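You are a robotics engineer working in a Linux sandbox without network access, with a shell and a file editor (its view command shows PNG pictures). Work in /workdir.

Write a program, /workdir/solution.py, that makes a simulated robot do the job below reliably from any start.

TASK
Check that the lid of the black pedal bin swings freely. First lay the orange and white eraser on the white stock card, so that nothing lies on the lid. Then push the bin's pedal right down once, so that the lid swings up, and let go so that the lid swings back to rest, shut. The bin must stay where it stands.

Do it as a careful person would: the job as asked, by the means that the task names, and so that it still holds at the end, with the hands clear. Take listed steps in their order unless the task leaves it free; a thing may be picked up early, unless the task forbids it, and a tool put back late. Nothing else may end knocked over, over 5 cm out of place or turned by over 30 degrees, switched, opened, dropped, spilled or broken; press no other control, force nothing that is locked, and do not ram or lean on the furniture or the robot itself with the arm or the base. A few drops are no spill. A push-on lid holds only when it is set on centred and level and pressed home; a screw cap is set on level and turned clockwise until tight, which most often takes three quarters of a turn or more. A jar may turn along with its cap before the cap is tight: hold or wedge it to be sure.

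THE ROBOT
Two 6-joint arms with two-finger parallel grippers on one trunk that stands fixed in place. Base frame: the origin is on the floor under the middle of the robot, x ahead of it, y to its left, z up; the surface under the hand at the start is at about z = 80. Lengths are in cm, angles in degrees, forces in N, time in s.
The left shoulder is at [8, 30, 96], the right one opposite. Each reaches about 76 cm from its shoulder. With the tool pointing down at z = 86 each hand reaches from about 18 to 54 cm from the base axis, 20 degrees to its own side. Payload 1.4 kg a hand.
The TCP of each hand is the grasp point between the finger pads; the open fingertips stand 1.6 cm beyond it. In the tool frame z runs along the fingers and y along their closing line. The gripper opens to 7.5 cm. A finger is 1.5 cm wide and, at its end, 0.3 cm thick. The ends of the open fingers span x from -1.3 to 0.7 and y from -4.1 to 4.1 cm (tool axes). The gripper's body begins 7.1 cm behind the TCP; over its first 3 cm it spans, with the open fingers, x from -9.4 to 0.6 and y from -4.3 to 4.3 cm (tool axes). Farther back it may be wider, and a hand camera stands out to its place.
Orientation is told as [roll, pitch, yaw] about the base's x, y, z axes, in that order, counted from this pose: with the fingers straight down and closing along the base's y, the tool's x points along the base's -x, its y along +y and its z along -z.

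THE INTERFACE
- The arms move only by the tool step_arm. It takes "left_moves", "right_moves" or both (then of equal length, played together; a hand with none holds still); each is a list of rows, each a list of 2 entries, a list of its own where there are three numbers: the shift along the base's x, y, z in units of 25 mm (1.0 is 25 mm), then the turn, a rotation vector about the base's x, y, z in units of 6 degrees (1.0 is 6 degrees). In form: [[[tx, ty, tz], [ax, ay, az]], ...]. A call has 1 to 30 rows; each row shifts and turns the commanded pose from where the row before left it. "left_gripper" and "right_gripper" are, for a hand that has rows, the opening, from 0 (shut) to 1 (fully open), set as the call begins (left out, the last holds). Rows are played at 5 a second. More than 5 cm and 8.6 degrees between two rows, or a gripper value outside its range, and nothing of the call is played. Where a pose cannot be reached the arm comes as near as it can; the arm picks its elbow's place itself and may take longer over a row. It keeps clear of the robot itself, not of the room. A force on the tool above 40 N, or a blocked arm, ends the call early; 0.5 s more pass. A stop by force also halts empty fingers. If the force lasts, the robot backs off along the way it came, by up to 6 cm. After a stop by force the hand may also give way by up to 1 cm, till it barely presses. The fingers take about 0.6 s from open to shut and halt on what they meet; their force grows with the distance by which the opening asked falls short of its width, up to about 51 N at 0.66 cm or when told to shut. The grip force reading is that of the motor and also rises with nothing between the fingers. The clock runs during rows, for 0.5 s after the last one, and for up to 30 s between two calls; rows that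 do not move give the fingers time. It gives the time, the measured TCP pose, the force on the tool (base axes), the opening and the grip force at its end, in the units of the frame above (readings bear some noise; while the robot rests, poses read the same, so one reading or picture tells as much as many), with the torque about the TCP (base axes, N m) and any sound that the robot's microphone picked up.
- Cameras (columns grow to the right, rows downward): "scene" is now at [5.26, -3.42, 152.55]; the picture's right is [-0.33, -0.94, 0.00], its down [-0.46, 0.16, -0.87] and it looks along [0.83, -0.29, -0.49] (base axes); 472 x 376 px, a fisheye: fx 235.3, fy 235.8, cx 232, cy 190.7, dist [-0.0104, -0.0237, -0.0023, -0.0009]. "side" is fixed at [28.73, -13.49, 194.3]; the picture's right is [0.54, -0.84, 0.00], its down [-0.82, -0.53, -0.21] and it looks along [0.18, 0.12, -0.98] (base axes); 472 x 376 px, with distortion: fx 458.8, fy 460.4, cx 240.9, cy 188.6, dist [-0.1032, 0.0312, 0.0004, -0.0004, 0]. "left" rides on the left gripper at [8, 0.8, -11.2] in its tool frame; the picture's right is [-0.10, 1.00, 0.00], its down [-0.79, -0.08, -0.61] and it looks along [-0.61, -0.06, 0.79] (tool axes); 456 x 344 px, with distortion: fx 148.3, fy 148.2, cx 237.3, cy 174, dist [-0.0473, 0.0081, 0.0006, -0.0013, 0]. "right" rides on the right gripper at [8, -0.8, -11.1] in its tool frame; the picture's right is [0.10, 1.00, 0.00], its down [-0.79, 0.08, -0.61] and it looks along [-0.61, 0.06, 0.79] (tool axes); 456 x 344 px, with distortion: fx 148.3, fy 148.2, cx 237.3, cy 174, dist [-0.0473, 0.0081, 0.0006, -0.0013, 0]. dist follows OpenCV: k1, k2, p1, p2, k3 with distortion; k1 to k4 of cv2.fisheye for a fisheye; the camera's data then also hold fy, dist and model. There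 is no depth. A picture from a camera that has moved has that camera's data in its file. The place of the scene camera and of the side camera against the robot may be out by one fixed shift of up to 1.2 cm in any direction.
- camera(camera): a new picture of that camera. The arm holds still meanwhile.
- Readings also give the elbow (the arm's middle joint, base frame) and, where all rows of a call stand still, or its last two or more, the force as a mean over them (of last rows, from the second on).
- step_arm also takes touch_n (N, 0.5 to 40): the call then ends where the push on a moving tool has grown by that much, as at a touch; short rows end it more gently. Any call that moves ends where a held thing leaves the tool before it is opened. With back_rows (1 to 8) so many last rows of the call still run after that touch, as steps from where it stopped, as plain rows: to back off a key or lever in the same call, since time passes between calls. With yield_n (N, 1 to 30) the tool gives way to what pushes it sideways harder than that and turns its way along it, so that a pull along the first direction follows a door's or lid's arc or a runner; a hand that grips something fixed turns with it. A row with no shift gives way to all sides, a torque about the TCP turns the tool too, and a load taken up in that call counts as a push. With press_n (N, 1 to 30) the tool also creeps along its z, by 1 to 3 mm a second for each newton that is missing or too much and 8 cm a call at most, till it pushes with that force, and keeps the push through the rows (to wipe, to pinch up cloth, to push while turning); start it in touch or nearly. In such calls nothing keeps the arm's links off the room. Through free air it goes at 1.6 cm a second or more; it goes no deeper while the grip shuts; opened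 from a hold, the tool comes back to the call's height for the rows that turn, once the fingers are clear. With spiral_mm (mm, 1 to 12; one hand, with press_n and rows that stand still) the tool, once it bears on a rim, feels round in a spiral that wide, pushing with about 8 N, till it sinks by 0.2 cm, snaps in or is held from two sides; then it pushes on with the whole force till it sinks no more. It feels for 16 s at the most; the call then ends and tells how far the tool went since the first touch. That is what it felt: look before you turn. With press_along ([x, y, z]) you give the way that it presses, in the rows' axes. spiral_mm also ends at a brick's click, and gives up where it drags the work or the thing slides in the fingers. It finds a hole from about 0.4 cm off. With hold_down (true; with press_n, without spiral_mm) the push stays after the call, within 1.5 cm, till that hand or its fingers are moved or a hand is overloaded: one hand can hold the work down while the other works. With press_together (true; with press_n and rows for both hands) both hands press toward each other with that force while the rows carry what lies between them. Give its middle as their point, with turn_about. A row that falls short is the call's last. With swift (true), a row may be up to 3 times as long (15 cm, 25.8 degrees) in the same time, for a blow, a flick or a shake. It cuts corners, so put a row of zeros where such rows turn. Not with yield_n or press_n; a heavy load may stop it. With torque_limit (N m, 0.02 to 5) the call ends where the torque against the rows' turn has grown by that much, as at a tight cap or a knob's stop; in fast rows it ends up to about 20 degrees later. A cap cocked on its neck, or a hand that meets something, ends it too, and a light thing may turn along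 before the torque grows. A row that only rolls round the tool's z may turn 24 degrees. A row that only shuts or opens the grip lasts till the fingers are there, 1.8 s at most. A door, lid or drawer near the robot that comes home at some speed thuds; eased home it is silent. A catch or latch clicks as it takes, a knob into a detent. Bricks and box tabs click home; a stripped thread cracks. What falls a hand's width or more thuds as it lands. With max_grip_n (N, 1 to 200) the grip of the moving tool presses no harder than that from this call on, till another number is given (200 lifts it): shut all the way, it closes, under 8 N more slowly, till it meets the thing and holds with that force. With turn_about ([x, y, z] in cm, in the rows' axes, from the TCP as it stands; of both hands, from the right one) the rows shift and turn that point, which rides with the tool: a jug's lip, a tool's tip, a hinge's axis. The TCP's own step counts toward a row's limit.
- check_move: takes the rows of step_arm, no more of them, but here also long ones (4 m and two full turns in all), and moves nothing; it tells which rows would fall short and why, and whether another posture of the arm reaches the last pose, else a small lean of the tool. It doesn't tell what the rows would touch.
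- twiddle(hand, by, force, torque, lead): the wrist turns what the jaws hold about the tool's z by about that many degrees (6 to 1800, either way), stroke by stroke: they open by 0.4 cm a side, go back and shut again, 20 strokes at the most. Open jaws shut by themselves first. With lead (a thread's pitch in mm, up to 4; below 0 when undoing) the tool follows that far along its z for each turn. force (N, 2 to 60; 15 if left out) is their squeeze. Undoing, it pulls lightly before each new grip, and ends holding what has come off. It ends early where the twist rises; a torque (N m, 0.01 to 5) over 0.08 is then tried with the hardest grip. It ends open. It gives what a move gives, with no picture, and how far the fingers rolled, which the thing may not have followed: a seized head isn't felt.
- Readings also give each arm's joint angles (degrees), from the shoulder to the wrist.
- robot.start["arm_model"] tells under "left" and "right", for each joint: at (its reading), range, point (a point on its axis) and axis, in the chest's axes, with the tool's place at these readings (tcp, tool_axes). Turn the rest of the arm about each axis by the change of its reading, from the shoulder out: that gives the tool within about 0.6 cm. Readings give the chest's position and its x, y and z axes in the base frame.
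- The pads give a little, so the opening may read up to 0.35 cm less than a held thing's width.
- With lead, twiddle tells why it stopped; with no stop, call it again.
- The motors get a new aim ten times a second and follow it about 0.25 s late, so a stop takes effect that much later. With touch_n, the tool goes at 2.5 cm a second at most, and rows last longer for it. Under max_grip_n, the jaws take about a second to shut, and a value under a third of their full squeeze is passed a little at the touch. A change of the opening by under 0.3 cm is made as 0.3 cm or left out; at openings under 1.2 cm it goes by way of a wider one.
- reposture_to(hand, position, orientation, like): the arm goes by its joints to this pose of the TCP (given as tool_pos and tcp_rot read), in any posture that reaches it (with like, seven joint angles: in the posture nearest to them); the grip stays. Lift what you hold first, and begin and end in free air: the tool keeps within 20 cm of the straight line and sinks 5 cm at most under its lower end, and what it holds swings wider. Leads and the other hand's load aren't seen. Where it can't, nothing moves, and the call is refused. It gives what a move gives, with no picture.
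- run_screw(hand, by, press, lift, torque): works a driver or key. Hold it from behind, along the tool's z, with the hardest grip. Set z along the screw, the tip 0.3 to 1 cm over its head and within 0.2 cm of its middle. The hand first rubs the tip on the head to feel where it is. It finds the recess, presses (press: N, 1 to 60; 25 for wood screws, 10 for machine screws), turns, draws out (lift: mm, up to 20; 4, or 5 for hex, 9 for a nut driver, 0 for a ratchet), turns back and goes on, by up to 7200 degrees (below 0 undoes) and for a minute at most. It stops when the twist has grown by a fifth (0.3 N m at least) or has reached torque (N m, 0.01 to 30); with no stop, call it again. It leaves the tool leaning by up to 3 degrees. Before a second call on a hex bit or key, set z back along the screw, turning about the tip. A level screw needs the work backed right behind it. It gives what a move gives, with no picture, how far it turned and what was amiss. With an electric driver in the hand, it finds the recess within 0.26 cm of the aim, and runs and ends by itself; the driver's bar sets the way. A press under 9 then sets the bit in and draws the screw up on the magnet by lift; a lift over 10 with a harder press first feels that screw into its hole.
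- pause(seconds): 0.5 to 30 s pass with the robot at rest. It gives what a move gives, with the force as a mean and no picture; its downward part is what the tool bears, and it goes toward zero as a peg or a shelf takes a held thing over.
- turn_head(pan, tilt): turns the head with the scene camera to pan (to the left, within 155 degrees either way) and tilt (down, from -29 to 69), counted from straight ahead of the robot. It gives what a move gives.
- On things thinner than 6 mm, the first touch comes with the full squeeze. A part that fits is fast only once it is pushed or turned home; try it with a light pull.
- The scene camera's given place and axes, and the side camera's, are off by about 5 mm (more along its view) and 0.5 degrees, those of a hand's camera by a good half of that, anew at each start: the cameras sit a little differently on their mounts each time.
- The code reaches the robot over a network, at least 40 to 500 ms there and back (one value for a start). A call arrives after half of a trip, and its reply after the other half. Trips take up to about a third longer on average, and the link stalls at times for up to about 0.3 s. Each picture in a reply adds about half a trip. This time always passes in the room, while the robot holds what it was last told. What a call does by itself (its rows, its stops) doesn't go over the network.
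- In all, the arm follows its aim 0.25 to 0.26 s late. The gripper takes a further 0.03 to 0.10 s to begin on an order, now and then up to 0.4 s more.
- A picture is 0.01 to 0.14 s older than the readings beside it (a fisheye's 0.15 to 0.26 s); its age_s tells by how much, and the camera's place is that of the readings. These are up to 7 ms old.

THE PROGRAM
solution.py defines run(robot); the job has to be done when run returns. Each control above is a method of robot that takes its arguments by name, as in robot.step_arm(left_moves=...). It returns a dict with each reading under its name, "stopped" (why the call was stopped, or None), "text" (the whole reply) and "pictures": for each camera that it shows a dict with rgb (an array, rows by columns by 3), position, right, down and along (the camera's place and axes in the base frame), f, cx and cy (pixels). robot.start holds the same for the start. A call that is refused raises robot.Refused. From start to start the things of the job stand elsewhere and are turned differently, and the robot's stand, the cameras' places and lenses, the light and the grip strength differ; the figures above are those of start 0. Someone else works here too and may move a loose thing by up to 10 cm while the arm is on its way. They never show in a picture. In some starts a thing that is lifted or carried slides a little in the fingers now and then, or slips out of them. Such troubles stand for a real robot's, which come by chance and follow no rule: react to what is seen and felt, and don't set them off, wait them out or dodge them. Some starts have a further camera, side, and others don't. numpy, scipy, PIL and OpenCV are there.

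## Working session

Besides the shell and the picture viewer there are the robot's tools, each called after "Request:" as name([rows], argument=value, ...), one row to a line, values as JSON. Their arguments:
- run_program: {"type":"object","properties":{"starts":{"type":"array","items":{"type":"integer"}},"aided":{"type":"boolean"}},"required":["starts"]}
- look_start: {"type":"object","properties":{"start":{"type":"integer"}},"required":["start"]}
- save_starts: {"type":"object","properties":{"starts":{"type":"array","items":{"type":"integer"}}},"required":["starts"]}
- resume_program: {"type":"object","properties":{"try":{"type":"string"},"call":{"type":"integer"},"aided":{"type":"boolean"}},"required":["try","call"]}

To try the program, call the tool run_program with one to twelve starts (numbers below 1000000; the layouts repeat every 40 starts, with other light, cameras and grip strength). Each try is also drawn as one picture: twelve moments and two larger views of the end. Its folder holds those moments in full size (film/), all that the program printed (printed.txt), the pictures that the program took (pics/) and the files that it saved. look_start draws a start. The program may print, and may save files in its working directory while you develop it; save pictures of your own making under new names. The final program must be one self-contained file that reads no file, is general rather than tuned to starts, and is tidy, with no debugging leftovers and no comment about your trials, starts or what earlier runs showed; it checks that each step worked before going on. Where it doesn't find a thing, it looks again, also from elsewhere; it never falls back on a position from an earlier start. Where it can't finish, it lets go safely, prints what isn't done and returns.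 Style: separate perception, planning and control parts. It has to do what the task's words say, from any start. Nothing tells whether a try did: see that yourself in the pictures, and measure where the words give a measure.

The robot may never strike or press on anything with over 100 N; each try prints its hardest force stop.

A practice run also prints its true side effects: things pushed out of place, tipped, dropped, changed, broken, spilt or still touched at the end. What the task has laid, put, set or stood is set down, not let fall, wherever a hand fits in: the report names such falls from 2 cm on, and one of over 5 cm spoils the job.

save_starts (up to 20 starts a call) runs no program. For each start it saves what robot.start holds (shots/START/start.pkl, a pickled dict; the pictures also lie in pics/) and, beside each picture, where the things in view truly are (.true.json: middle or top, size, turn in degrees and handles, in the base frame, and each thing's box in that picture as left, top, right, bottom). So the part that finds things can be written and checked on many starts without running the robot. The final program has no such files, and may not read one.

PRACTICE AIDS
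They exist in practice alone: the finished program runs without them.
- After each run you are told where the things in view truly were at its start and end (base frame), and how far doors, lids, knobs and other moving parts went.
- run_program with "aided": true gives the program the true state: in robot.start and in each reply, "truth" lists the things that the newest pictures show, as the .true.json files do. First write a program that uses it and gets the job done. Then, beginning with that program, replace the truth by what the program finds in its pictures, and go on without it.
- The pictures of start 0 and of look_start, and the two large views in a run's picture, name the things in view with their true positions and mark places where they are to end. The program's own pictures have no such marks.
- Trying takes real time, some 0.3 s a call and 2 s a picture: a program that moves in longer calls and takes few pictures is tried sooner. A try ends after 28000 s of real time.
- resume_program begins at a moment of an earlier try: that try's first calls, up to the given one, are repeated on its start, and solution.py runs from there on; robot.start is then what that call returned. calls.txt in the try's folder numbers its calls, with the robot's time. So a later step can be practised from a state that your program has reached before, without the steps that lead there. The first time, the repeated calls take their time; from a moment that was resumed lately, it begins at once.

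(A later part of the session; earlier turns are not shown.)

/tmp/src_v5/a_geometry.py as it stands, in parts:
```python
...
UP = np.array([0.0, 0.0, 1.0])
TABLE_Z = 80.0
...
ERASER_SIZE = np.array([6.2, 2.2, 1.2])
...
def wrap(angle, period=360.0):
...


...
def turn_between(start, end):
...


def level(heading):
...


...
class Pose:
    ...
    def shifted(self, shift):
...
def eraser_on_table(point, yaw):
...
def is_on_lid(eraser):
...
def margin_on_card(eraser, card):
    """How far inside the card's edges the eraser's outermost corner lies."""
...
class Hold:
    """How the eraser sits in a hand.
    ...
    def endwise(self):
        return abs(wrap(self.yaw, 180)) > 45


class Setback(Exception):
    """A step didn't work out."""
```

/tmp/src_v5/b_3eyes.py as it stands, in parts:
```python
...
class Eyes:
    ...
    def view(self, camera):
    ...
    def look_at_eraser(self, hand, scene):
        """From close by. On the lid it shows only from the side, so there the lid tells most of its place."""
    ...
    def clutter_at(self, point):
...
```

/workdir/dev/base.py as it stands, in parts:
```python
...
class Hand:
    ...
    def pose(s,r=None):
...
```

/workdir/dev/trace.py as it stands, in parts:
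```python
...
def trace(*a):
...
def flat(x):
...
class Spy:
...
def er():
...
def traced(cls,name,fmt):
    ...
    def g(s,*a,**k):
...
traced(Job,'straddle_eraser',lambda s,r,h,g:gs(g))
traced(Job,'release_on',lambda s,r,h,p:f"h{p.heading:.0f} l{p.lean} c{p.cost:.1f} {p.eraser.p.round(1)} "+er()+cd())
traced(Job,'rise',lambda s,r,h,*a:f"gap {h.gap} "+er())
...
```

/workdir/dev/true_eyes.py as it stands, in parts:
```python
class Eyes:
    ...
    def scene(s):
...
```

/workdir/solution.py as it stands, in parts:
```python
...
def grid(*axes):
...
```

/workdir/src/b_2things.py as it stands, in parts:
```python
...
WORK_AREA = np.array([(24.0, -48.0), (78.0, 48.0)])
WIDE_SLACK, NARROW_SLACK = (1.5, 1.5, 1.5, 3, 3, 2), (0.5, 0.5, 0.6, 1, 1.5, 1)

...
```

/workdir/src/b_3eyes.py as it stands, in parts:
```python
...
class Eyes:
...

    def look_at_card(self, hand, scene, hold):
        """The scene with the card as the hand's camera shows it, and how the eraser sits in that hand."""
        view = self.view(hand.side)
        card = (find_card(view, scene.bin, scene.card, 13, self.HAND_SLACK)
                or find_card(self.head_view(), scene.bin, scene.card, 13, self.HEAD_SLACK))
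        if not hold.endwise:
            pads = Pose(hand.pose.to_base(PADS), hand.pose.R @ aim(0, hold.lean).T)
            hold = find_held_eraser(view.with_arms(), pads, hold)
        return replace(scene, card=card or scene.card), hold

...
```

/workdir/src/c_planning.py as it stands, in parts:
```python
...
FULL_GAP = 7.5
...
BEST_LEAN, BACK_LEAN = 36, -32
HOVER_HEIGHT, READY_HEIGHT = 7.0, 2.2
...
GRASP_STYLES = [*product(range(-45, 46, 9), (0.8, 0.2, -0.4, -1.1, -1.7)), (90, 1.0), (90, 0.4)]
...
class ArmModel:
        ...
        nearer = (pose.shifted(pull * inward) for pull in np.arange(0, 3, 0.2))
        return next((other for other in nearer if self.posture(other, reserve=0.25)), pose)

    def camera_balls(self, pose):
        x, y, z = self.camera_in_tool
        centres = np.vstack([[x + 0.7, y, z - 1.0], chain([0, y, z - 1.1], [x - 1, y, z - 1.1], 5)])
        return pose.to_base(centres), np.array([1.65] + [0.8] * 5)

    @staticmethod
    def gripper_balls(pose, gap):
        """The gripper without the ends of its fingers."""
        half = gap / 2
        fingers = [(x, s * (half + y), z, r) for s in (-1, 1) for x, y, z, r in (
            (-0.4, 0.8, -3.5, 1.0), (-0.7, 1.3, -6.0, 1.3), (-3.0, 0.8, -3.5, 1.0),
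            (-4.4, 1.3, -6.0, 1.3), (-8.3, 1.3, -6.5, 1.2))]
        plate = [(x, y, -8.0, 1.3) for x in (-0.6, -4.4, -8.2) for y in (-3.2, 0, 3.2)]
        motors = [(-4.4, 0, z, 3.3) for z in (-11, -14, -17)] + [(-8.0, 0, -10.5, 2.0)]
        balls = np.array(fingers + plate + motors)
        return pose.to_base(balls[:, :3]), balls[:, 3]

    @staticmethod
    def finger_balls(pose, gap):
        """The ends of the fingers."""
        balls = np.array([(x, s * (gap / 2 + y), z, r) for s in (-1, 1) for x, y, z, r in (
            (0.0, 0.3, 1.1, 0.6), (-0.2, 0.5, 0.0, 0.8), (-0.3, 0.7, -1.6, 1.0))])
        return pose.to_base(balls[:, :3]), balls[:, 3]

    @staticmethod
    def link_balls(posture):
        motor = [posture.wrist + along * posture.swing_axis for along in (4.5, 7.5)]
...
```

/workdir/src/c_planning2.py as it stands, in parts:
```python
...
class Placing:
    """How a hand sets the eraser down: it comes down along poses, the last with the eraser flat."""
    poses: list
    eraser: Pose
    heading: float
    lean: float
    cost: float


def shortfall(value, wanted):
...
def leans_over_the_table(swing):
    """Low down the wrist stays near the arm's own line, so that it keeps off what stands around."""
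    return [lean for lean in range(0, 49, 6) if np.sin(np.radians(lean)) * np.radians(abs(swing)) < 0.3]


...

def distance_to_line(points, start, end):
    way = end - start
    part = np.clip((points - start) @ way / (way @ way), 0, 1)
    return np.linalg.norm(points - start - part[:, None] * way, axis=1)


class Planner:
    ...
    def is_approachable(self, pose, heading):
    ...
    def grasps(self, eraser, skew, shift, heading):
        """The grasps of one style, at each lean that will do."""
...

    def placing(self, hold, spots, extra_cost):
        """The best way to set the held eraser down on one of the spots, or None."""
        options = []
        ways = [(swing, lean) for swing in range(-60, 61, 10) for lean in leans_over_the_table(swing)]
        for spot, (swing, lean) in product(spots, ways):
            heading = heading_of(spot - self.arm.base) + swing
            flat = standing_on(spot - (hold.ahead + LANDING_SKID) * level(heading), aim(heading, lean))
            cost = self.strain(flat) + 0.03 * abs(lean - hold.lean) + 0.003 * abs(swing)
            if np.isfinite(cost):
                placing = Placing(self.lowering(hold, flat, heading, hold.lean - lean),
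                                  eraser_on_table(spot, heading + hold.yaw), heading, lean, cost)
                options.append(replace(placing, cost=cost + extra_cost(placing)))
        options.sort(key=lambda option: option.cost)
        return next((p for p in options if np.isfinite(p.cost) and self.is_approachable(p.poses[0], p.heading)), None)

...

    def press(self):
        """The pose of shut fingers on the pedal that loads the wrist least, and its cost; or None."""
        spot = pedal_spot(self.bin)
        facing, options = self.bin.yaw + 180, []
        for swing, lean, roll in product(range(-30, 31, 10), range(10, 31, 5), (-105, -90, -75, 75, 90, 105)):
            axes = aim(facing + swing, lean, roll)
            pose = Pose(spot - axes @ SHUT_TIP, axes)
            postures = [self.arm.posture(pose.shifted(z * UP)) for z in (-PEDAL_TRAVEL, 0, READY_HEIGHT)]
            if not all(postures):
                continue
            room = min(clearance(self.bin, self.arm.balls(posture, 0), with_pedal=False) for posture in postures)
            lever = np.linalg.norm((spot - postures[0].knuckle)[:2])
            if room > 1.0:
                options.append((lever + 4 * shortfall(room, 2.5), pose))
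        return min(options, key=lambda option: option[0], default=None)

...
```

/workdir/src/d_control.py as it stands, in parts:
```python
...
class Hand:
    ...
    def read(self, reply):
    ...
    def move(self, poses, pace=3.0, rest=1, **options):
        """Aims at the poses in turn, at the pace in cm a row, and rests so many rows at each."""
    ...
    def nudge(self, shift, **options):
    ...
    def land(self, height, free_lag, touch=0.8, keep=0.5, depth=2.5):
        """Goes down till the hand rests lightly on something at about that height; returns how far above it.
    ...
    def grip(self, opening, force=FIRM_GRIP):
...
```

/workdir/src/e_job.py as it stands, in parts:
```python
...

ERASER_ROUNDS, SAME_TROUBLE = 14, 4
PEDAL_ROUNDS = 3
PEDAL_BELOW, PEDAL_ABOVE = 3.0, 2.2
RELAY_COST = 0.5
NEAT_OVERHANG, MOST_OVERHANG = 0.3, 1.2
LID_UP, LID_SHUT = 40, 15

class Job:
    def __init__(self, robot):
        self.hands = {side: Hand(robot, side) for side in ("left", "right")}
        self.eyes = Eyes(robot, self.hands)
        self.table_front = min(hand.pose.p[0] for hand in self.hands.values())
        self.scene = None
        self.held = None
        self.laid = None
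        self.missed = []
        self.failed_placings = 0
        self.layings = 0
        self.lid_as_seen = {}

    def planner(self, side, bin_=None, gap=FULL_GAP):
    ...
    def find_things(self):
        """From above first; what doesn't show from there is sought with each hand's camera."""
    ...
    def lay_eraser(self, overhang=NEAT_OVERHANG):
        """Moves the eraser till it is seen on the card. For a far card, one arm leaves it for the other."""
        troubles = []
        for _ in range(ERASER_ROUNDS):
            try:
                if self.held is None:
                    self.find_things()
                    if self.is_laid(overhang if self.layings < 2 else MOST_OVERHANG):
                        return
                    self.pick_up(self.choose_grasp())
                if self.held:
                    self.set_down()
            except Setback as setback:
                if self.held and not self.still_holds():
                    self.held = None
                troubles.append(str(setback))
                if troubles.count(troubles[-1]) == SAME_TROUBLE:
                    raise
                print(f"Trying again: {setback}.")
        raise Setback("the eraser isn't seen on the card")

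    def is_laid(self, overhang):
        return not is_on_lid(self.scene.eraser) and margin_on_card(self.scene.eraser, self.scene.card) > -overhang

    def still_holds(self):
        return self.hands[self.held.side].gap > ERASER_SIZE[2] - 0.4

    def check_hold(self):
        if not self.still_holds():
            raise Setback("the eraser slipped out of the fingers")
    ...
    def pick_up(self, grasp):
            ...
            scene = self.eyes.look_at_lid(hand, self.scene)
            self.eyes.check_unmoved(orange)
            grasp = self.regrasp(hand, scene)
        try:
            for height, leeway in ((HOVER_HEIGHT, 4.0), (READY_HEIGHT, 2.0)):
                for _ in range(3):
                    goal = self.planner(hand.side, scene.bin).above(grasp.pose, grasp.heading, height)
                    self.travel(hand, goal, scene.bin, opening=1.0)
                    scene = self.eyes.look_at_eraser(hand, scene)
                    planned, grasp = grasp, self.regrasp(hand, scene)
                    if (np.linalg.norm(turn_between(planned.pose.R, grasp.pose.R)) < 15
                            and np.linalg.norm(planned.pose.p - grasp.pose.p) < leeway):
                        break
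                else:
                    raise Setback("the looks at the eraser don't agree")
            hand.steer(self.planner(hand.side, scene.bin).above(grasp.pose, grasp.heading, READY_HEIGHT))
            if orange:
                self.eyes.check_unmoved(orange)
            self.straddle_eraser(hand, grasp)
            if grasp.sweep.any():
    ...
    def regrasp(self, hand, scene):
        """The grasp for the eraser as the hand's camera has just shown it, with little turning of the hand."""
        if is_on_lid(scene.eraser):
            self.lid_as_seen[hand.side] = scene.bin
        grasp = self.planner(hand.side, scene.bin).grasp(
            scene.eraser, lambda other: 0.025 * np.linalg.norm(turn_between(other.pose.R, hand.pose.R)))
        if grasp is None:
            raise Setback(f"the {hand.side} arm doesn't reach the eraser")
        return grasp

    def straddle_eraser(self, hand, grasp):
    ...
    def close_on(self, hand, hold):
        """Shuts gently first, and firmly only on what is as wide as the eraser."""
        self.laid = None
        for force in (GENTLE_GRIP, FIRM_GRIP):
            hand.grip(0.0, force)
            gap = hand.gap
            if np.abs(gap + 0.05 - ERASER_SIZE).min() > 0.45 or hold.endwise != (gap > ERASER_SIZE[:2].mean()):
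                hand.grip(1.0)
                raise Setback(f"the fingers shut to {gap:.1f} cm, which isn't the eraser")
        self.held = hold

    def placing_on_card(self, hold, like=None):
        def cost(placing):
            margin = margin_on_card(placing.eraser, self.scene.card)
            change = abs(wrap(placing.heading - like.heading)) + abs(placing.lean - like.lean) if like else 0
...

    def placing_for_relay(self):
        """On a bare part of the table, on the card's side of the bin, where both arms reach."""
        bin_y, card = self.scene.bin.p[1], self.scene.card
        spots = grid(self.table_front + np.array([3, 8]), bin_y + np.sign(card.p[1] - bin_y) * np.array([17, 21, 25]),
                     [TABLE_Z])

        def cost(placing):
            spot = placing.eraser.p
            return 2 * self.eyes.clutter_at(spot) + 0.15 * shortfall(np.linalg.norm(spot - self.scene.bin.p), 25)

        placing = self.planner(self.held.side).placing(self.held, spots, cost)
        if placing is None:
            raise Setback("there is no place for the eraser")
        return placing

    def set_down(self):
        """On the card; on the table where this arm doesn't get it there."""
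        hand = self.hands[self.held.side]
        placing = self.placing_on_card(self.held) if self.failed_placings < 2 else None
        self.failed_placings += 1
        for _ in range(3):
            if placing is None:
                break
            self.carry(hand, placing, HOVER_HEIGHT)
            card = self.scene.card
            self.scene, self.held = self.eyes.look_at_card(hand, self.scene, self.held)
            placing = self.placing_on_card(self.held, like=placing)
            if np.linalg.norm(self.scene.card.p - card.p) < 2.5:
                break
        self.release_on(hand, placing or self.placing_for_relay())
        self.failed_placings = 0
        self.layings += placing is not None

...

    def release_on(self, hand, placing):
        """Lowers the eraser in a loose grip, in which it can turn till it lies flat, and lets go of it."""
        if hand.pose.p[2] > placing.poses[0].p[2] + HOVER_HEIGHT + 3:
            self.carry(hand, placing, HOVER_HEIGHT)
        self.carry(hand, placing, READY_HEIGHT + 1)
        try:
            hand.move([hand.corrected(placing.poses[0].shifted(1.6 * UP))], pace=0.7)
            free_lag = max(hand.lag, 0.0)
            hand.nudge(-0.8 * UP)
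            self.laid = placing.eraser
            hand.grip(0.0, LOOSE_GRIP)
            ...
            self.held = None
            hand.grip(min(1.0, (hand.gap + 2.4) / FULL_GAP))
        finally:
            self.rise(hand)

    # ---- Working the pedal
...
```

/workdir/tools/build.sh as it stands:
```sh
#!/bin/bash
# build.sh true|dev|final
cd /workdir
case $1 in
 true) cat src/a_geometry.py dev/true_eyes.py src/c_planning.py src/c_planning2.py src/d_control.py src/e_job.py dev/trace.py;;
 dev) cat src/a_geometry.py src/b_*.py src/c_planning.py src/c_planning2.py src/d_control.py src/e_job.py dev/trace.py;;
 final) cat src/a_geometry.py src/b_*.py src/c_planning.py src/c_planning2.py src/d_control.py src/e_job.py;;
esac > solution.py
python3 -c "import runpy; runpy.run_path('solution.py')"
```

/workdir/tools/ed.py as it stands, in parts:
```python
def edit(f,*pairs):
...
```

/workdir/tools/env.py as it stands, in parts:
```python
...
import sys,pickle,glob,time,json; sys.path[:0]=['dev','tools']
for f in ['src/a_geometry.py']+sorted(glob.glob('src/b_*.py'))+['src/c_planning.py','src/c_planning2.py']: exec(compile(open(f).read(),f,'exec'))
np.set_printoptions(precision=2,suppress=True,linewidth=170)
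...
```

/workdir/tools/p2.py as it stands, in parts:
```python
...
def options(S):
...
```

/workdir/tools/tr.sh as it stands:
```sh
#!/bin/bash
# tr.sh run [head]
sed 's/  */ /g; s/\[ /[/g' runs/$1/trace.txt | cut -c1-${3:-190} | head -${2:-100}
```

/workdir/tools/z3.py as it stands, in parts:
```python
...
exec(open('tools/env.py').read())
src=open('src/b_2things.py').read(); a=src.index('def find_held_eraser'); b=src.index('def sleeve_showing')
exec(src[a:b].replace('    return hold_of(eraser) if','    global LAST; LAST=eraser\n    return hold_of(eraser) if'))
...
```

View /workdir/start0/pics/000_scene.png

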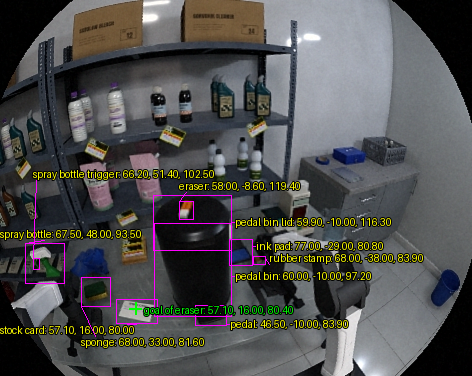

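```bash
cd /workdir && cp -r src /tmp/src_v6_rolling && tools/build.sh final && diff /tmp/solution_030.py solution.py; cat tools/ed.py; tools/tr.sh 032_start454 70 170
```

```text
673a674,682
> def shows_print(view, eraser):
>     """Whether the sleeve's top is less orange along its middle than to both sides. Only its true top is printed."""
>     across, along = np.linspace(-1.5, 1.5, 25), np.linspace(-1.1, 1.1, 12)
>     points = eraser.to_base(grid(along, across, [ERASER_SIZE[2] / 2]) + SLEEVE_MIDDLE)
>     profile = view.sample(view.orange, view.project(points)).reshape(len(along), -1).mean(axis=0)
>     sides = np.minimum(np.maximum.accumulate(profile), np.maximum.accumulate(profile[::-1])[::-1])
>     return (sides - profile).max() / profile.max()
> 
> 
833c842
< BEST_LEAN = 36
---
> BEST_LEAN, BACK_LEAN = 36, -32
854a864,869
> def standing_on(spot, axes):
>     """The tool with its fingertips on the table and its pads over the spot."""
>     tip = FINGERTIP * [np.sign(-axes[2, 0]), 1, 1]
>     return Pose(spot - np.append((axes @ PADS)[:2], (axes @ tip)[2]), axes)
> 
> 
1159,1160c1174
<         options = [replace(grasp, cost=grasp.cost + extra_cost(grasp))
<                    for (skew, shift), flip in product(GRASP_STYLES, (0, 180))
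---
>         options = [grasp for (skew, shift), flip in product(GRASP_STYLES, (0, 180))
1162c1176,1190
<         options.sort(key=lambda option: option.cost)
---
>         return self.best_grasp(options, extra_cost)
> 
>     def rolling_grasp(self, eraser, extra_cost):
>         """A grasp from end to end, leaning back, or None. To lean forward then rolls the eraser to its next face."""
>         options = []
>         for yaw in (-90, 90):
>             heading = wrap(eraser.yaw - yaw)
>             pose = standing_on(eraser.p - ERASER_SIZE[2] / 2 * UP, aim(heading, BACK_LEAN))
>             cost = self.strain(pose) + 0.01 * abs(wrap(heading - heading_of(eraser.p - self.arm.base)))
>             if np.isfinite(cost):
>                 options.append(Grasp(pose, heading, Hold(self.arm.side, BACK_LEAN + 90, 0.0, yaw), np.zeros(3), cost))
>         return self.best_grasp(options, extra_cost)
> 
>     def best_grasp(self, options, extra_cost):
>         options = sorted((replace(g, cost=g.cost + extra_cost(g)) for g in options), key=lambda option: option.cost)
1171,1173c1199
<             axes = aim(heading, lean)
<             pads = spot - (hold.ahead + LANDING_SKID) * level(heading)
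<             flat = Pose(pads - np.append((axes @ PADS)[:2], (axes @ FINGERTIP)[2]), axes)
---
>             flat = standing_on(spot - (hold.ahead + LANDING_SKID) * level(heading), aim(heading, lean))
def edit(f,*pairs):
    s=open(f).read()
    for a,b in zip(pairs[::2],pairs[1::2]):
        if isinstance(a,tuple):
            i=s.index(a[0]); j=s.index(a[1],i) if a[1] else len(s); s=s[:i]+b+s[j:]
        else:
            assert a in s,(f,a); s=s.replace(a,b)
    open(f,'w').write(s)
mounts {'left': [0.24, 0.24, 0.27], 'right': [0.14, 0.06, 0.52]} True
 8.3 survey bin [61.2 -10.4 80. ] y180 card [63.4 10.5 80. ] y66 er [62.7 -10.8 119.4] y-164 E[61.4, -10.2, 119.5] y14.0 t4 C[62.2, 10.9] y66.0
 8.3 choose_grasp right c2.0 h34 l77 a1.3 W [60.6 -11. 119.8] skew 18
 8.3 orange_from_above 5.6/0.0 10.9/0.0 E[61.4, -10.2, 119.5] y14.0 t4
 15.6 look_at_lid bin turn [-3.7 1.6 -0.3] er [62.6 -9.9 118.6] y-164 E[61.4, -10.2, 119.5] y14.0 t4
 15.6 orange_from_above 5.4/0.0 11.0/0.0 E[61.4, -10.2, 119.5] y14.0 t4
 20.2 look_at_eraser bin turn [-4.6 1.7 -0.1] er [62.5 -10.5 118.7] y-164 E[61.4, -10.2, 119.5] y14.0 t4
 22.9 look_at_eraser bin turn [-4.4 1.6 -0.1] er [62.2 -10.6 118.7] y-164 E[61.4, -10.2, 119.5] y14.0 t4
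 22.9 orange_from_above 0.0/0.0 6.7/0.0 E[61.4, -10.2, 119.5] y14.0 t4
 29.7 land 0.40 free -0.6 [60.52 -10.78 119.49] lag[0.1 -0.2 0. ] F[-4. -1. -4.] gap 7.5 E[61.4, -10.2, 119.5] y14.0 t4
 29.7 straddle_eraser right c2.2 h34 l80 a1.3 W [60.2 -10.9 119.1]
 36.5 grip (0.0, 9) gap 2.16 E[61.7, -9.1, 119.5] y31.0 t4
 39.6 grip (0.0, 25) gap 2.13 E[61.7, -9.1, 119.5] y31.0 t4
 !! 41.2 stopped in row 4 (right hand): the held thing left the tool; the commanded pose is now the measured one None []
Trying again: the right arm stopped: stopped in row 4 (right hand): the held thing left the tool; the commanded pose is now the measured one.
 45.9 survey bin [61.3 -10.4 80. ] y180 card [63.4 10.5 80. ] y66 er [63.1 -9.4 119.4] y-151 E[61.8, -8.8, 119.4] y29.0 t4 C[62.2, 10.9] y66.0
 45.9 choose_grasp right c2.7 h29 l80 a2.0 W [60.5 -10.6 119. ] skew -0
 45.9 orange_from_above 6.6/0.0 11.2/0.0 E[61.8, -8.8, 119.4] y29.0 t4
 52.7 look_at_lid bin turn [-2.6 -0.5 -0.1] er [62.9 -8.5 118.2] y-151 E[61.8, -8.8, 119.4] y29.0 t4
 52.7 orange_from_above 6.4/0.0 11.2/0.0 E[61.8, -8.8, 119.4] y29.0 t4
 57.0 look_at_eraser bin turn [-3.7 0.6 -0.2] er [62.8 -9.2 118.6] y-151 E[61.8, -8.8, 119.4] y29.0 t4
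 59.4 look_at_eraser bin turn [-3.7 0.7 -0.1] er [62.6 -9.7 118.6] y-151 E[61.8, -8.8, 119.4] y29.0 t4
 59.4 orange_from_above 0.0/0.0 7.9/0.0 E[61.8, -8.8, 119.4] y29.0 t4
 66.1 land 0.15 free -0.6 [60.58 -10.66 119.23] lag[0. -0.1 -0. ] F[-4. -2. -4.] gap 7.5 E[61.8, -8.8, 119.4] y29.0 t4
 66.1 straddle_eraser right c2.2 h29 l80 a2.0 W [60.3 -10.9 119.1]
 72.7 grip (0.0, 9) gap 2.18 E[62.2, -9.1, 119.4] y26.0 t4
 75.6 grip (0.0, 25) gap 2.13 E[62.2, -9.1, 119.4] y26.0 t4
 78.3 rise gap 2.13 E[56.3, -12.2, 125.9] y26.0 t4
 91.3 grip (0.0, 2) gap 2.18 E[42.0, 15.2, 83.2] y48.0 t47
 100.1 land -0.10 free 0.4 [41.23 13.14 81.42] lag[0.4 0.5 0.6] F[-0. 0. 0.] gap 2.18 E[42.3, 15.5, 80.7] y47.0 t2
 102.8 grip (0.6106666666666667,) gap 4.58 E[42.3, 15.6, 80.6] y47.0 t0
 105.0 rise gap 4.58 E[42.3, 15.6, 80.6] y47.0 t0
 105.0 release_on h51 l42 c1.4 [42.6 14.6 80.6] E[42.3, 15.6, 80.6] y47.0 t0 C[62.2, 10.9] y66.0
 109.5 survey bin [61.4 -10.4 80. ] y-180 card [63.4 10.5 80. ] y66 er [43.4 15.1 80.6] y-135 E[42.3, 15.6, 80.6] y47.0 t0 C[62.2, 10.9] y66.0
 109.5 choose_grasp left c0.6 h45 l12 a-1.1 W [44.1 15.8 81.7] skew 0
 115.2 look_at_eraser bin turn [-0. 0. 0.2] er [41.7 16.5 79.9] y-134 E[42.3, 15.6, 80.6] y47.0 t0
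 117.0 look_at_eraser bin turn [-0. 0. 0.2] er [42.2 16.4 79.8] y-132 E[42.3, 15.6, 80.6] y47.0 t0
 129.5 land 0.74 free 0.6 [43.23 17.12 81.59] lag[0.2 -0.1 1.1] F[0. -2. 4.] gap 7.5 E[42.3, 15.6, 80.6] y47.0 t0
 129.5 straddle_eraser left c0.7 h48 l12 a-1.1 W [42.9 17.2 80.8]
 135.8 grip (0.0, 9) gap 2.18 E[41.4, 16.3, 80.6] y47.0 t0
 138.7 grip (0.0, 25) gap 2.13 E[41.4, 16.3, 80.6] y47.0 t0
 141.1 rise gap 2.13 E[41.2, 16.3, 86.9] y47.0 t1
 144.9 look_at_card card [61.9 11.6 78.6] y66 tilt -33 a-0.8 E[59.8, 10.9, 90.5] y-19.0 t35 C[62.2, 10.9] y66.0
 153.0 grip (0.0, 2) gap 2.18 E[60.8, 11.4, 82.3] y-19.0 t33
 162.2 land 0.19 free 0.7 [62.92 11.34 80.34] lag[0.8 -0.4 0.8] F[-2. 0. 1.] gap 2.2 E[61.6, 11.1, 80.8] y-18.0 t2
 164.9 grip (0.6133333333333333,) gap 4.6 E[61.6, 11.0, 80.7] y-18.0 t0
 167.3 rise gap 4.6 E[61.5, 11.1, 80.7] y-18.0 t0
 167.3 release_on h-18 l36 c1.9 [61.9 11.6 80.6] E[61.5, 11.1, 80.7] y-18.0 t0 C[62.2, 10.6] y66.0
 171.2 survey bin [61.4 -10.4 80. ] y180 card [63.4 10.3 80. ] y66 er [62.8 10.9 80.6] y163 E[61.5, 11.1, 80.7] y-18.0 t0 C[62.2, 10.6] y66.0
 179.6 look_at_pedal [45.7 -8. 83.9] turn [0.2 1.5 -0.8]
 184.9 look_at_pedal [46.1 -8.1 83.8] turn [-0.3 2.1 -0.9]
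 196.7 land -0.05 free 0.8 [45.7 -8.04 85.28] lag[0.1 -0.2 1.3] F[-3. 1. 4.] gap 0.0 E[61.5, 11.1, 80.7] y-18.0 t0
 !! 213.9 None click []
 217.6 press 2.82 [46.96 -8.95 82.46] lag[1.3 -1.1 6.9] F[-7. 3. 19.] gap 0.0 pedal 6.5
 217.6 lid_angle 66
 !! 228.7 None thud []
 235.2 lid_angle 0
 235.2 survey bin [61.3 -10.4 80. ] y180 card [63.4 10.3 80. ] y66 er [62.8 10.9 80.6] y163 E[61.5, 11.1, 80.7] y-18.0 t0 C[62.2, 10.6] y66.0
Done: the eraser lies on the card, and the lid swung up and fell shut again.
time 235.2 calls 106
```

```bash
cd /workdir && cat > /tmp/e1.py <<'EOF'
exec(open('tools/ed.py').read())
edit('src/a_geometry.py',
'''        return abs(wrap(self.yaw, 180)) > 45
''','''        return abs(wrap(self.yaw, 180)) > 45

    def turned_over(self):
        """The same hold, level only once the eraser's far end has gone down and round, under the fingers."""
        return Hold(self.side, self.lean - 180, -self.ahead, self.yaw + 180)
''')
edit('src/c_planning.py',
'BEST_LEAN, BACK_LEAN = 36, -32\n','BEST_LEAN = 36\nVAULT_FROM, VAULT_TO, VAULT_SLOPE = 75, 135, 0.25\n')
s=open('src/c_planning2.py').read()
edit('src/c_planning2.py',
'''    """How a hand sets the eraser down: it comes down along poses, the last with the eraser flat."""
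    poses: list
    eraser: Pose
    heading: float
    lean: float
''','''    """How a hand sets the eraser down: it comes down along poses, the first with the eraser at that tilt."""
    poses: list
    eraser: Pose
    heading: float
    lean: float
    tilt: float
''',
'''    return [lean for lean in range(0, 49, 6) if np.sin(np.radians(lean)) * np.radians(abs(swing)) < 0.3]
''','''    return [lean for lean in range(-24, 49, 6) if abs(np.sin(np.radians(lean)) * np.radians(swing)) < 0.3]
''',
('        options = [grasp for (skew, shift), flip in product(GRASP_STYLES','    def placing(self'),
'''        options = [replace(grasp, cost=grasp.cost + extra_cost(grasp))
                   for (skew, shift), flip in product(GRASP_STYLES, (0, 180))
                   for grasp in self.grasps(eraser, skew, shift, wrap(eraser.yaw + skew + flip))]
        options.sort(key=lambda option: option.cost)
        return next((g for g in options if self.is_approachable(g.pose, g.heading)), None)

''',
'''                placing = Placing(self.lowering(hold, flat, heading, hold.lean - lean),
                                  eraser_on_table(spot, heading + hold.yaw), heading, lean, cost)
''','''                tilt = hold.lean - lean
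                placing = Placing(self.lowering(hold, flat, heading, tilt),
                                  eraser_on_table(spot, heading + hold.yaw), heading, lean, abs(tilt), cost)
''',
('    @staticmethod\n    def lowering','    def press(self)'),
'''    @staticmethod
    def lowering(hold, flat, heading, tilt):
        """A tilted eraser lands on its low end; the hand then goes round that end till it lies flat.

        The hand sinks all the way, so that the low end stays put even while the eraser vaults over it.
        """
        low_side, angles = np.sign(tilt), np.radians(np.linspace(min(abs(tilt), VAULT_TO), 0, 7))
        lever = max(0.0, ERASER_SIZE[int(hold.endwise)] / 2 + low_side * hold.ahead)
        offsets, heights = lever * (1 - np.cos(angles)), lever * np.sin(angles)
        heights = np.minimum(heights, heights[0] - VAULT_SLOPE * (offsets[0] - offsets))
        return [flat.shifted(low_side * offset * level(heading) + height * UP)
                for offset, height in zip(offsets, heights)]

''')
edit('src/b_2things.py',
'''    return (sides - profile).max() / profile.max()''','''    return (sides - profile).max() / profile.max()''',
'def shows_print(view, eraser):\n    """Whether the sleeve\'s top is less orange along its middle than to both sides. Only its true top is printed."""',
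'def print_depth(view, eraser):\n    """How much less orange the sleeve\'s top is along its middle than to both sides. Only one face is printed."""',
'WIDE_SLACK, NARROW_SLACK =','PRINT_DEPTH = 0.06\nWIDE_SLACK, NARROW_SLACK =')
edit('src/b_3eyes.py',
'''    def look_at_card(self''','''    def sees_print(self, hand, scene):
        """Whether the eraser, as that hand's camera has just shown it on the table, lies printed face up."""
        return print_depth(self.view(hand.side), scene.eraser) > PRINT_DEPTH

    def look_at_card(self''')
edit('src/e_job.py',
'ERASER_ROUNDS, SAME_TROUBLE = 14, 4','ERASER_ROUNDS, SAME_TROUBLE, MOST_RIGHTINGS = 24, 4, 8',
'''        self.laid = None
        self.missed = []
''','''        self.laid = None
        self.printed_face = "up"
        self.rightings = 0
        self.missed = []
''',
'''                    self.find_things()
                    if self.is_laid(''','''                    self.find_things()
                    if not (self.laid or is_on_lid(self.scene.eraser)):
                        self.printed_face = "unknown"
                    if self.is_laid(''',
'''                if self.held:
                    self.set_down()
            except Setback as setback:
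                if self.held and not self.still_holds():
                    self.held = None
                troubles.append(str(setback))
                if troubles.count(troubles[-1]) == SAME_TROUBLE:
                    raise
''','''                if self.held and self.may_be_tipped():
                    self.right_eraser()
                elif self.held:
                    self.set_down()
            except Setback as setback:
                if self.held and not self.still_holds():
                    self.held, self.printed_face = None, "unknown"
                elif troubles.count(str(setback)) + 1 == SAME_TROUBLE:
                    raise
                else:
                    troubles.append(str(setback))
''',
'''    def is_laid(self, overhang):
        return not is_on_lid(self.scene.eraser) and margin_on_card(self.scene.eraser, self.scene.card) > -overhang
''','''    def is_laid(self, overhang):
        eraser = self.scene.eraser
        return not (is_on_lid(eraser) or self.may_be_tipped()) and margin_on_card(eraser, self.scene.card) > -overhang

    def may_be_tipped(self):
        """After a fall the eraser may lie any way up, till its print has been seen."""
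        return self.printed_face != "up" and self.rightings < MOST_RIGHTINGS
''',
'''                    scene = self.eyes.look_at_eraser(hand, scene)
''','''                    scene = self.eyes.look_at_eraser(hand, scene)
                    if self.printed_face != "up" and height == HOVER_HEIGHT and not is_on_lid(scene.eraser):
                        self.printed_face = "up" if self.eyes.sees_print(hand, scene) else "down"
''',
'''        """The grasp for the eraser as the hand's camera has just shown it, with little turning of the hand."""
        if is_on_lid(scene.eraser):
            self.lid_as_seen[hand.side] = scene.bin
        grasp = self.planner(hand.side, scene.bin).grasp(
            scene.eraser, lambda other: 0.025 * np.linalg.norm(turn_between(other.pose.R, hand.pose.R)))
''','''        """The grasp for the eraser as the hand's camera has just shown it, with little turning of the hand."""
        def cost(other):
            turning = 0.025 * np.linalg.norm(turn_between(other.pose.R, hand.pose.R))
            return turning + (unfitness_to_vault(other.hold) if self.printed_face == "down" else 0)

        if is_on_lid(scene.eraser):
            self.lid_as_seen[hand.side] = scene.bin
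        grasp = self.planner(hand.side, scene.bin).grasp(scene.eraser, cost)
''',
'''        self.held = hold

''','''        self.held = hold
        if hand.gap < ERASER_SIZE[1:].mean():
            self.printed_face = "aside"

''',
('    def placing_for_relay','    def set_down'),
'''    def placing_on_table(self, hold):
        """On a bare part of the table, on the card's side of the bin, where both arms reach; or None."""
        bin_y, card = self.scene.bin.p[1], self.scene.card
        spots = grid(self.table_front + np.array([3, 8]), bin_y + np.sign(card.p[1] - bin_y) * RELAY_OFFSETS, [TABLE_Z])

        def cost(placing):
            spot = placing.eraser.p
            near_bin = shortfall(np.linalg.norm(spot - self.scene.bin.p), 25)
            return 2 * self.eyes.clutter_at(spot) + 0.15 * near_bin if placing.tilt < VAULT_TO else np.inf

        return self.planner(hold.side).placing(hold, spots, cost)

    def placing_for_relay(self):
        placing = self.placing_on_table(self.held)
        if placing is None:
            raise Setback("there is no place for the eraser")
        return placing

    def right_eraser(self):
        """Sets the eraser down on the table, where its print will show: turned over or tipped if it needs that."""
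        hand, face = self.hands[self.held.side], self.printed_face
        self.printed_face = "unknown"
        self.rightings += 1
        vault = face == "down" and not self.held.endwise and self.placing_on_table(self.held.turned_over())
        self.release_on(hand, vault or self.placing_for_relay(), tip=face == "aside")

''',
'RELAY_COST = 0.5\n','RELAY_COST = 0.5\nRELAY_OFFSETS = np.array([17, 21, 25, 30])\n',
'''    def release_on(self, hand, placing):
        """Lowers the eraser in a loose grip, in which it can turn till it lies flat, and lets go of it."""
''','''    def release_on(self, hand, placing, tip=False):
        """Lowers the eraser in a loose grip, in which it can turn till it lies flat, and lets go of it.

        To tip it off its narrow side, a finger then goes across and up.
        """
''',
'''            hand.nudge(-0.8 * UP)
''','''            if placing.tilt > VAULT_FROM:
                self.printed_face = "unknown"
                hand.land(placing.poses[0].p[2], free_lag, keep=0.3)
            else:
                hand.nudge(-0.8 * UP)
''',
'''            hand.grip(min(1.0, (hand.gap + 2.4) / FULL_GAP))
''','''            hand.grip(min(1.0, (hand.gap + 2.4) / FULL_GAP))
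            if tip:
                hand.move([hand.aimed.shifted(3.8 * level(placing.heading + 90) + 2.8 * UP)], pace=0.3)
''')
edit('src/c_planning2.py',
'''def distance_to_line(''','''def unfitness_to_vault(hold):
    """The eraser vaults best when it is held at its near end, by fingers that can then lean far back."""
    return 3.0 * hold.endwise + 0.06 * shortfall(hold.lean, 48) + 0.8 * shortfall(hold.ahead, 1.5)


def distance_to_line(''')
EOF
python3 /tmp/e1.py && cat > dev/hook.py <<'EOF'


# ---- development only: force a tipped eraser once
traced(Eyes,'sees_print',lambda s,r,h,sc:f"{r} depth {STATE.get('depth'):.3f} "+er())
traced(Job,'right_eraser',lambda s,r:f"n{s.rightings} "+er())
_pd=print_depth
def print_depth(v,e):
    STATE['depth']=d=_pd(v,e)
    if HOOK=='flip' and not STATE.get('lied'): STATE['lied']=1; return 0.0
    return d
_co=Job.close_on
def _c(s,hand,hold):
    _co(s,hand,hold)
    if HOOK and not STATE.get('hooked'): STATE['hooked']=1; s.printed_face='unknown'
Job.close_on=_c
HOOK='flip'
EOF
cat > tools/build.sh <<'EOF'
#!/bin/bash
# build.sh dev|hook|final
cd /workdir
S="src/a_geometry.py src/b_*.py src/c_planning.py src/c_planning2.py src/d_control.py src/e_job.py"
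case $1 in
 dev) cat $S dev/trace.py;;
 hook) cat $S dev/trace.py dev/hook.py;;
 final) cat $S;;
esac > solution.py
python3 -c "import runpy; runpy.run_path('solution.py')"
EOF
sed -i 's/f"h{p.heading:.0f} l{p.lean} c{p.cost:.1f}/f"h{p.heading:.0f} l{p.lean} tilt{p.tilt:.0f} c{p.cost:.1f}/' dev/trace.py; tools/build.sh hook
```

```text
(no output)
```

Request:
run_program(starts=[0,2,7], aided=true)

```text
start 0: the program ran to its end; ended at 327 s after 185 calls; force stops 0; side effects: none; picture: runs/033_start0/film.png
truly, at the start (base frame, cm): eraser middle [58.0, -8.6, 119.4], turned 155.0 degrees; stock card middle [57.1, 16.0, 80.0], turned -111.0 degrees; pedal middle [46.5, -10.0, 83.9], turned to -0.0 degrees (shut 0.0, open 6.0); pedal bin middle [60.0, -10.0, 97.2], turned -90.0 degrees; sponge middle [68.0, 33.0, 81.6]; rubber stamp middle [68.0, -38.0, 83.9], turned -90.0 degrees; spray bottle middle [67.5, 48.0, 93.5], turned -70.0 degrees; ink pad middle [77.0, -29.0, 80.8], turned -90.0 degrees; spray bottle trigger middle [66.2, 51.4, 102.5], turned to -0.0 degrees (shut 0.0, open 20.0); pedal bin lid middle [59.9, -10.0, 116.3], turned to -0.0 degrees (shut 0.0, open 94.0)
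truly, at the end (base frame, cm): eraser middle [57.4, 16.0, 80.7], turned -155.0 degrees; stock card middle [57.1, 16.0, 80.0], turned -111.0 degrees; pedal middle [46.5, -10.0, 83.9], turned to -0.0 degrees (shut 0.0, open 6.0); spray bottle trigger middle [66.2, 51.4, 102.5], turned to -0.0 degrees (shut 0.0, open 20.0); spray bottle middle [67.5, 48.0, 93.5], turned -70.0 degrees; rubber stamp middle [68.0, -38.0, 83.9], turned -90.0 degrees; sponge middle [68.0, 33.0, 81.6]; pedal bin middle [60.0, -10.0, 97.2], turned -90.0 degrees; pedal bin lid middle [59.9, -10.0, 116.3], turned to -0.0 degrees (shut 0.0, open 94.0)
truly, parts that move: pedal turns from 0 (shut) to 6 (open) degrees: -0 at the start, -0 to 6.5 on the way, -0 at the end; spray bottle trigger turns from 0 (shut) to 20 (open) degrees: -0 at the start, -0 to -0 on the way, -0 at the end; pedal bin lid turns from 0 (shut) to 94 (open) degrees: -0 at the start, -0 to 32.3 on the way, -0 at the end
Trying again: the fingers shut to 0.0 cm, which isn't the eraser.
Done: the eraser lies on the card, and the lid swung up and fell shut again.

start 2: the program ran to its end; ended at 312 s after 172 calls; force stops 0; side effects: none; picture: runs/033_start2/film.png
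truly, at the start (base frame, cm): eraser middle [51.7, -17.8, 119.4], turned 1.0 degrees; stock card middle [32.7, 2.3, 80.0], turned -180.0 degrees; pedal middle [36.5, -15.0, 83.9], turned to -0.0 degrees (shut 0.0, open 6.0); sponge middle [58.0, 28.0, 81.6]; spray bottle middle [57.5, 43.0, 93.5], turned -70.0 degrees; pedal bin middle [50.0, -15.0, 97.2], turned -90.0 degrees; spray bottle trigger middle [56.2, 46.4, 102.5], turned to -0.0 degrees (shut 0.0, open 20.0); ink pad middle [67.0, -34.0, 80.8], turned -90.0 degrees; microfibre cloth middle [76.2, 32.7, 81.9], its own corners [[80.3, 43.1, 80.3], [85.8, 30.3, 80.3], [68.9, 25.5, 80.3], [76.5, 38.3, 84.5]], 32% lying open; pedal bin lid middle [49.9, -15.0, 116.3], turned to -0.0 degrees (shut 0.0, open 94.0); price card middle [75.3, 10.0, 84.4], turned -90.0 degrees
truly, at the end (base frame, cm): eraser middle [36.1, -0.7, 80.7], turned -17.0 degrees; stock card middle [33.3, 0.6, 80.0], turned -179.0 degrees; pedal middle [36.5, -15.0, 83.9], turned to -0.0 degrees (shut 0.0, open 6.0); spray bottle trigger middle [56.2, 46.4, 102.5], turned to -0.0 degrees (shut 0.0, open 20.0); spray bottle middle [57.5, 43.0, 93.5], turned -70.0 degrees; rubber stamp middle [58.0, -43.0, 83.9], turned -90.0 degrees; pedal bin middle [50.0, -15.0, 97.2], turned -90.0 degrees; sponge middle [58.0, 28.0, 81.6]; pedal bin lid middle [49.9, -15.0, 116.3], turned to -0.0 degrees (shut 0.0, open 94.0); ink pad middle [67.0, -34.0, 80.8], turned -90.0 degrees
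truly, parts that move: pedal turns from 0 (shut) to 6 (open) degrees: -0 at the start, -0 to 6.5 on the way, -0 at the end; spray bottle trigger turns from 0 (shut) to 20 (open) degrees: -0 at the start, -0 to -0 on the way, -0 at the end; pedal bin lid turns from 0 (shut) to 94 (open) degrees: -0 at the start, -0 to 68.2 on the way, -0 at the end
Done: the eraser lies on the card, and the lid swung up and fell shut again.

start 7: the program ran to its end; ended at 178 s after 122 calls; force stops 5, the hardest at 40 N; side effects: eraser is still touched; picture: runs/033_start7/film.png
truly, at the start (base frame, cm): eraser middle [57.8, -13.4, 119.4], turned 99.0 degrees; stock card middle [44.4, 4.0, 80.0], turned -26.0 degrees; pedal middle [41.5, -15.0, 83.9], turned to -0.0 degrees (shut 0.0, open 6.0); sponge middle [63.0, 28.0, 81.6]; spray bottle middle [62.5, 43.0, 93.5], turned -70.0 degrees; pedal bin middle [55.0, -15.0, 97.2], turned -90.0 degrees; spray bottle trigger middle [61.2, 46.4, 102.5], turned to -0.0 degrees (shut 0.0, open 20.0); rubber stamp middle [63.0, -43.0, 83.9], turned -90.0 degrees; pedal bin lid middle [54.9, -15.0, 116.3], turned to -0.0 degrees (shut 0.0, open 94.0); ink pad middle [72.0, -34.0, 80.8], turned -90.0 degrees; microfibre cloth middle [81.2, 32.7, 81.9], its own corners [[85.3, 43.1, 80.3], [90.8, 30.3, 80.3], [73.9, 25.5, 80.3], [81.5, 38.3, 84.5]], 32% lying open
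truly, at the end (base frame, cm): eraser middle [38.6, 16.7, 87.1], turned 158.0 degrees; stock card middle [44.4, 4.0, 80.0], turned -26.0 degrees; pedal middle [41.5, -15.0, 83.9], turned to -0.0 degrees (shut 0.0, open 6.0); sponge middle [63.0, 28.0, 81.6]; pedal bin middle [55.0, -15.0, 97.2], turned -90.0 degrees; rubber stamp middle [63.0, -43.0, 83.9], turned -90.0 degrees; spray bottle middle [62.5, 43.0, 93.5], turned -70.0 degrees; pedal bin lid middle [54.9, -15.0, 116.3], turned to -0.0 degrees (shut 0.0, open 94.0); spray bottle trigger middle [61.2, 46.4, 102.5], turned to -0.0 degrees (shut 0.0, open 20.0); ink pad middle [72.0, -34.0, 80.8], turned -90.0 degrees; price card middle [80.3, 10.0, 84.4], turned -90.0 degrees
truly, parts that move: pedal turns from 0 (shut) to 6 (open) degrees: -0 at the start, -0 to -0 on the way, -0 at the end; spray bottle trigger turns from 0 (shut) to 20 (open) degrees: -0 at the start, -0 to -0 on the way, -0 at the end; pedal bin lid turns from 0 (shut) to 94 (open) degrees: -0 at the start, -0 to -0 on the way, -0 at the end
Trying again: the left arm stopped: stopped in row 2 (left hand): the force on the tool passed its limit at 40 N (the readings are from after the stop); the commanded pose is now the measured one.
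Trying again: the left arm stopped: stopped in row 2 (left hand): the force on the tool passed its limit at 40 N (the readings are from after the stop); the commanded pose is now the measured one.
Trying again: the left arm stopped: stopped in row 2 (left hand): the force on the tool passed its limit at 40 N (the readings are from after the stop); the commanded pose is now the measured one.
Not done: lay the eraser on the card; push the pedal right down and let go; see the lid shut and the eraser in place (the left arm stopped: stopped in row 2 (left hand): the force on the tool passed its limit at 40 N (the readings are from after the stop); the commanded pose is now the measured one).
The hands aren't clear: the left arm stopped: stopped in row 2 (left hand): the force on the tool passed its limit at 40 N (the readings are from after the stop); the commanded pose is now the measured one.
```

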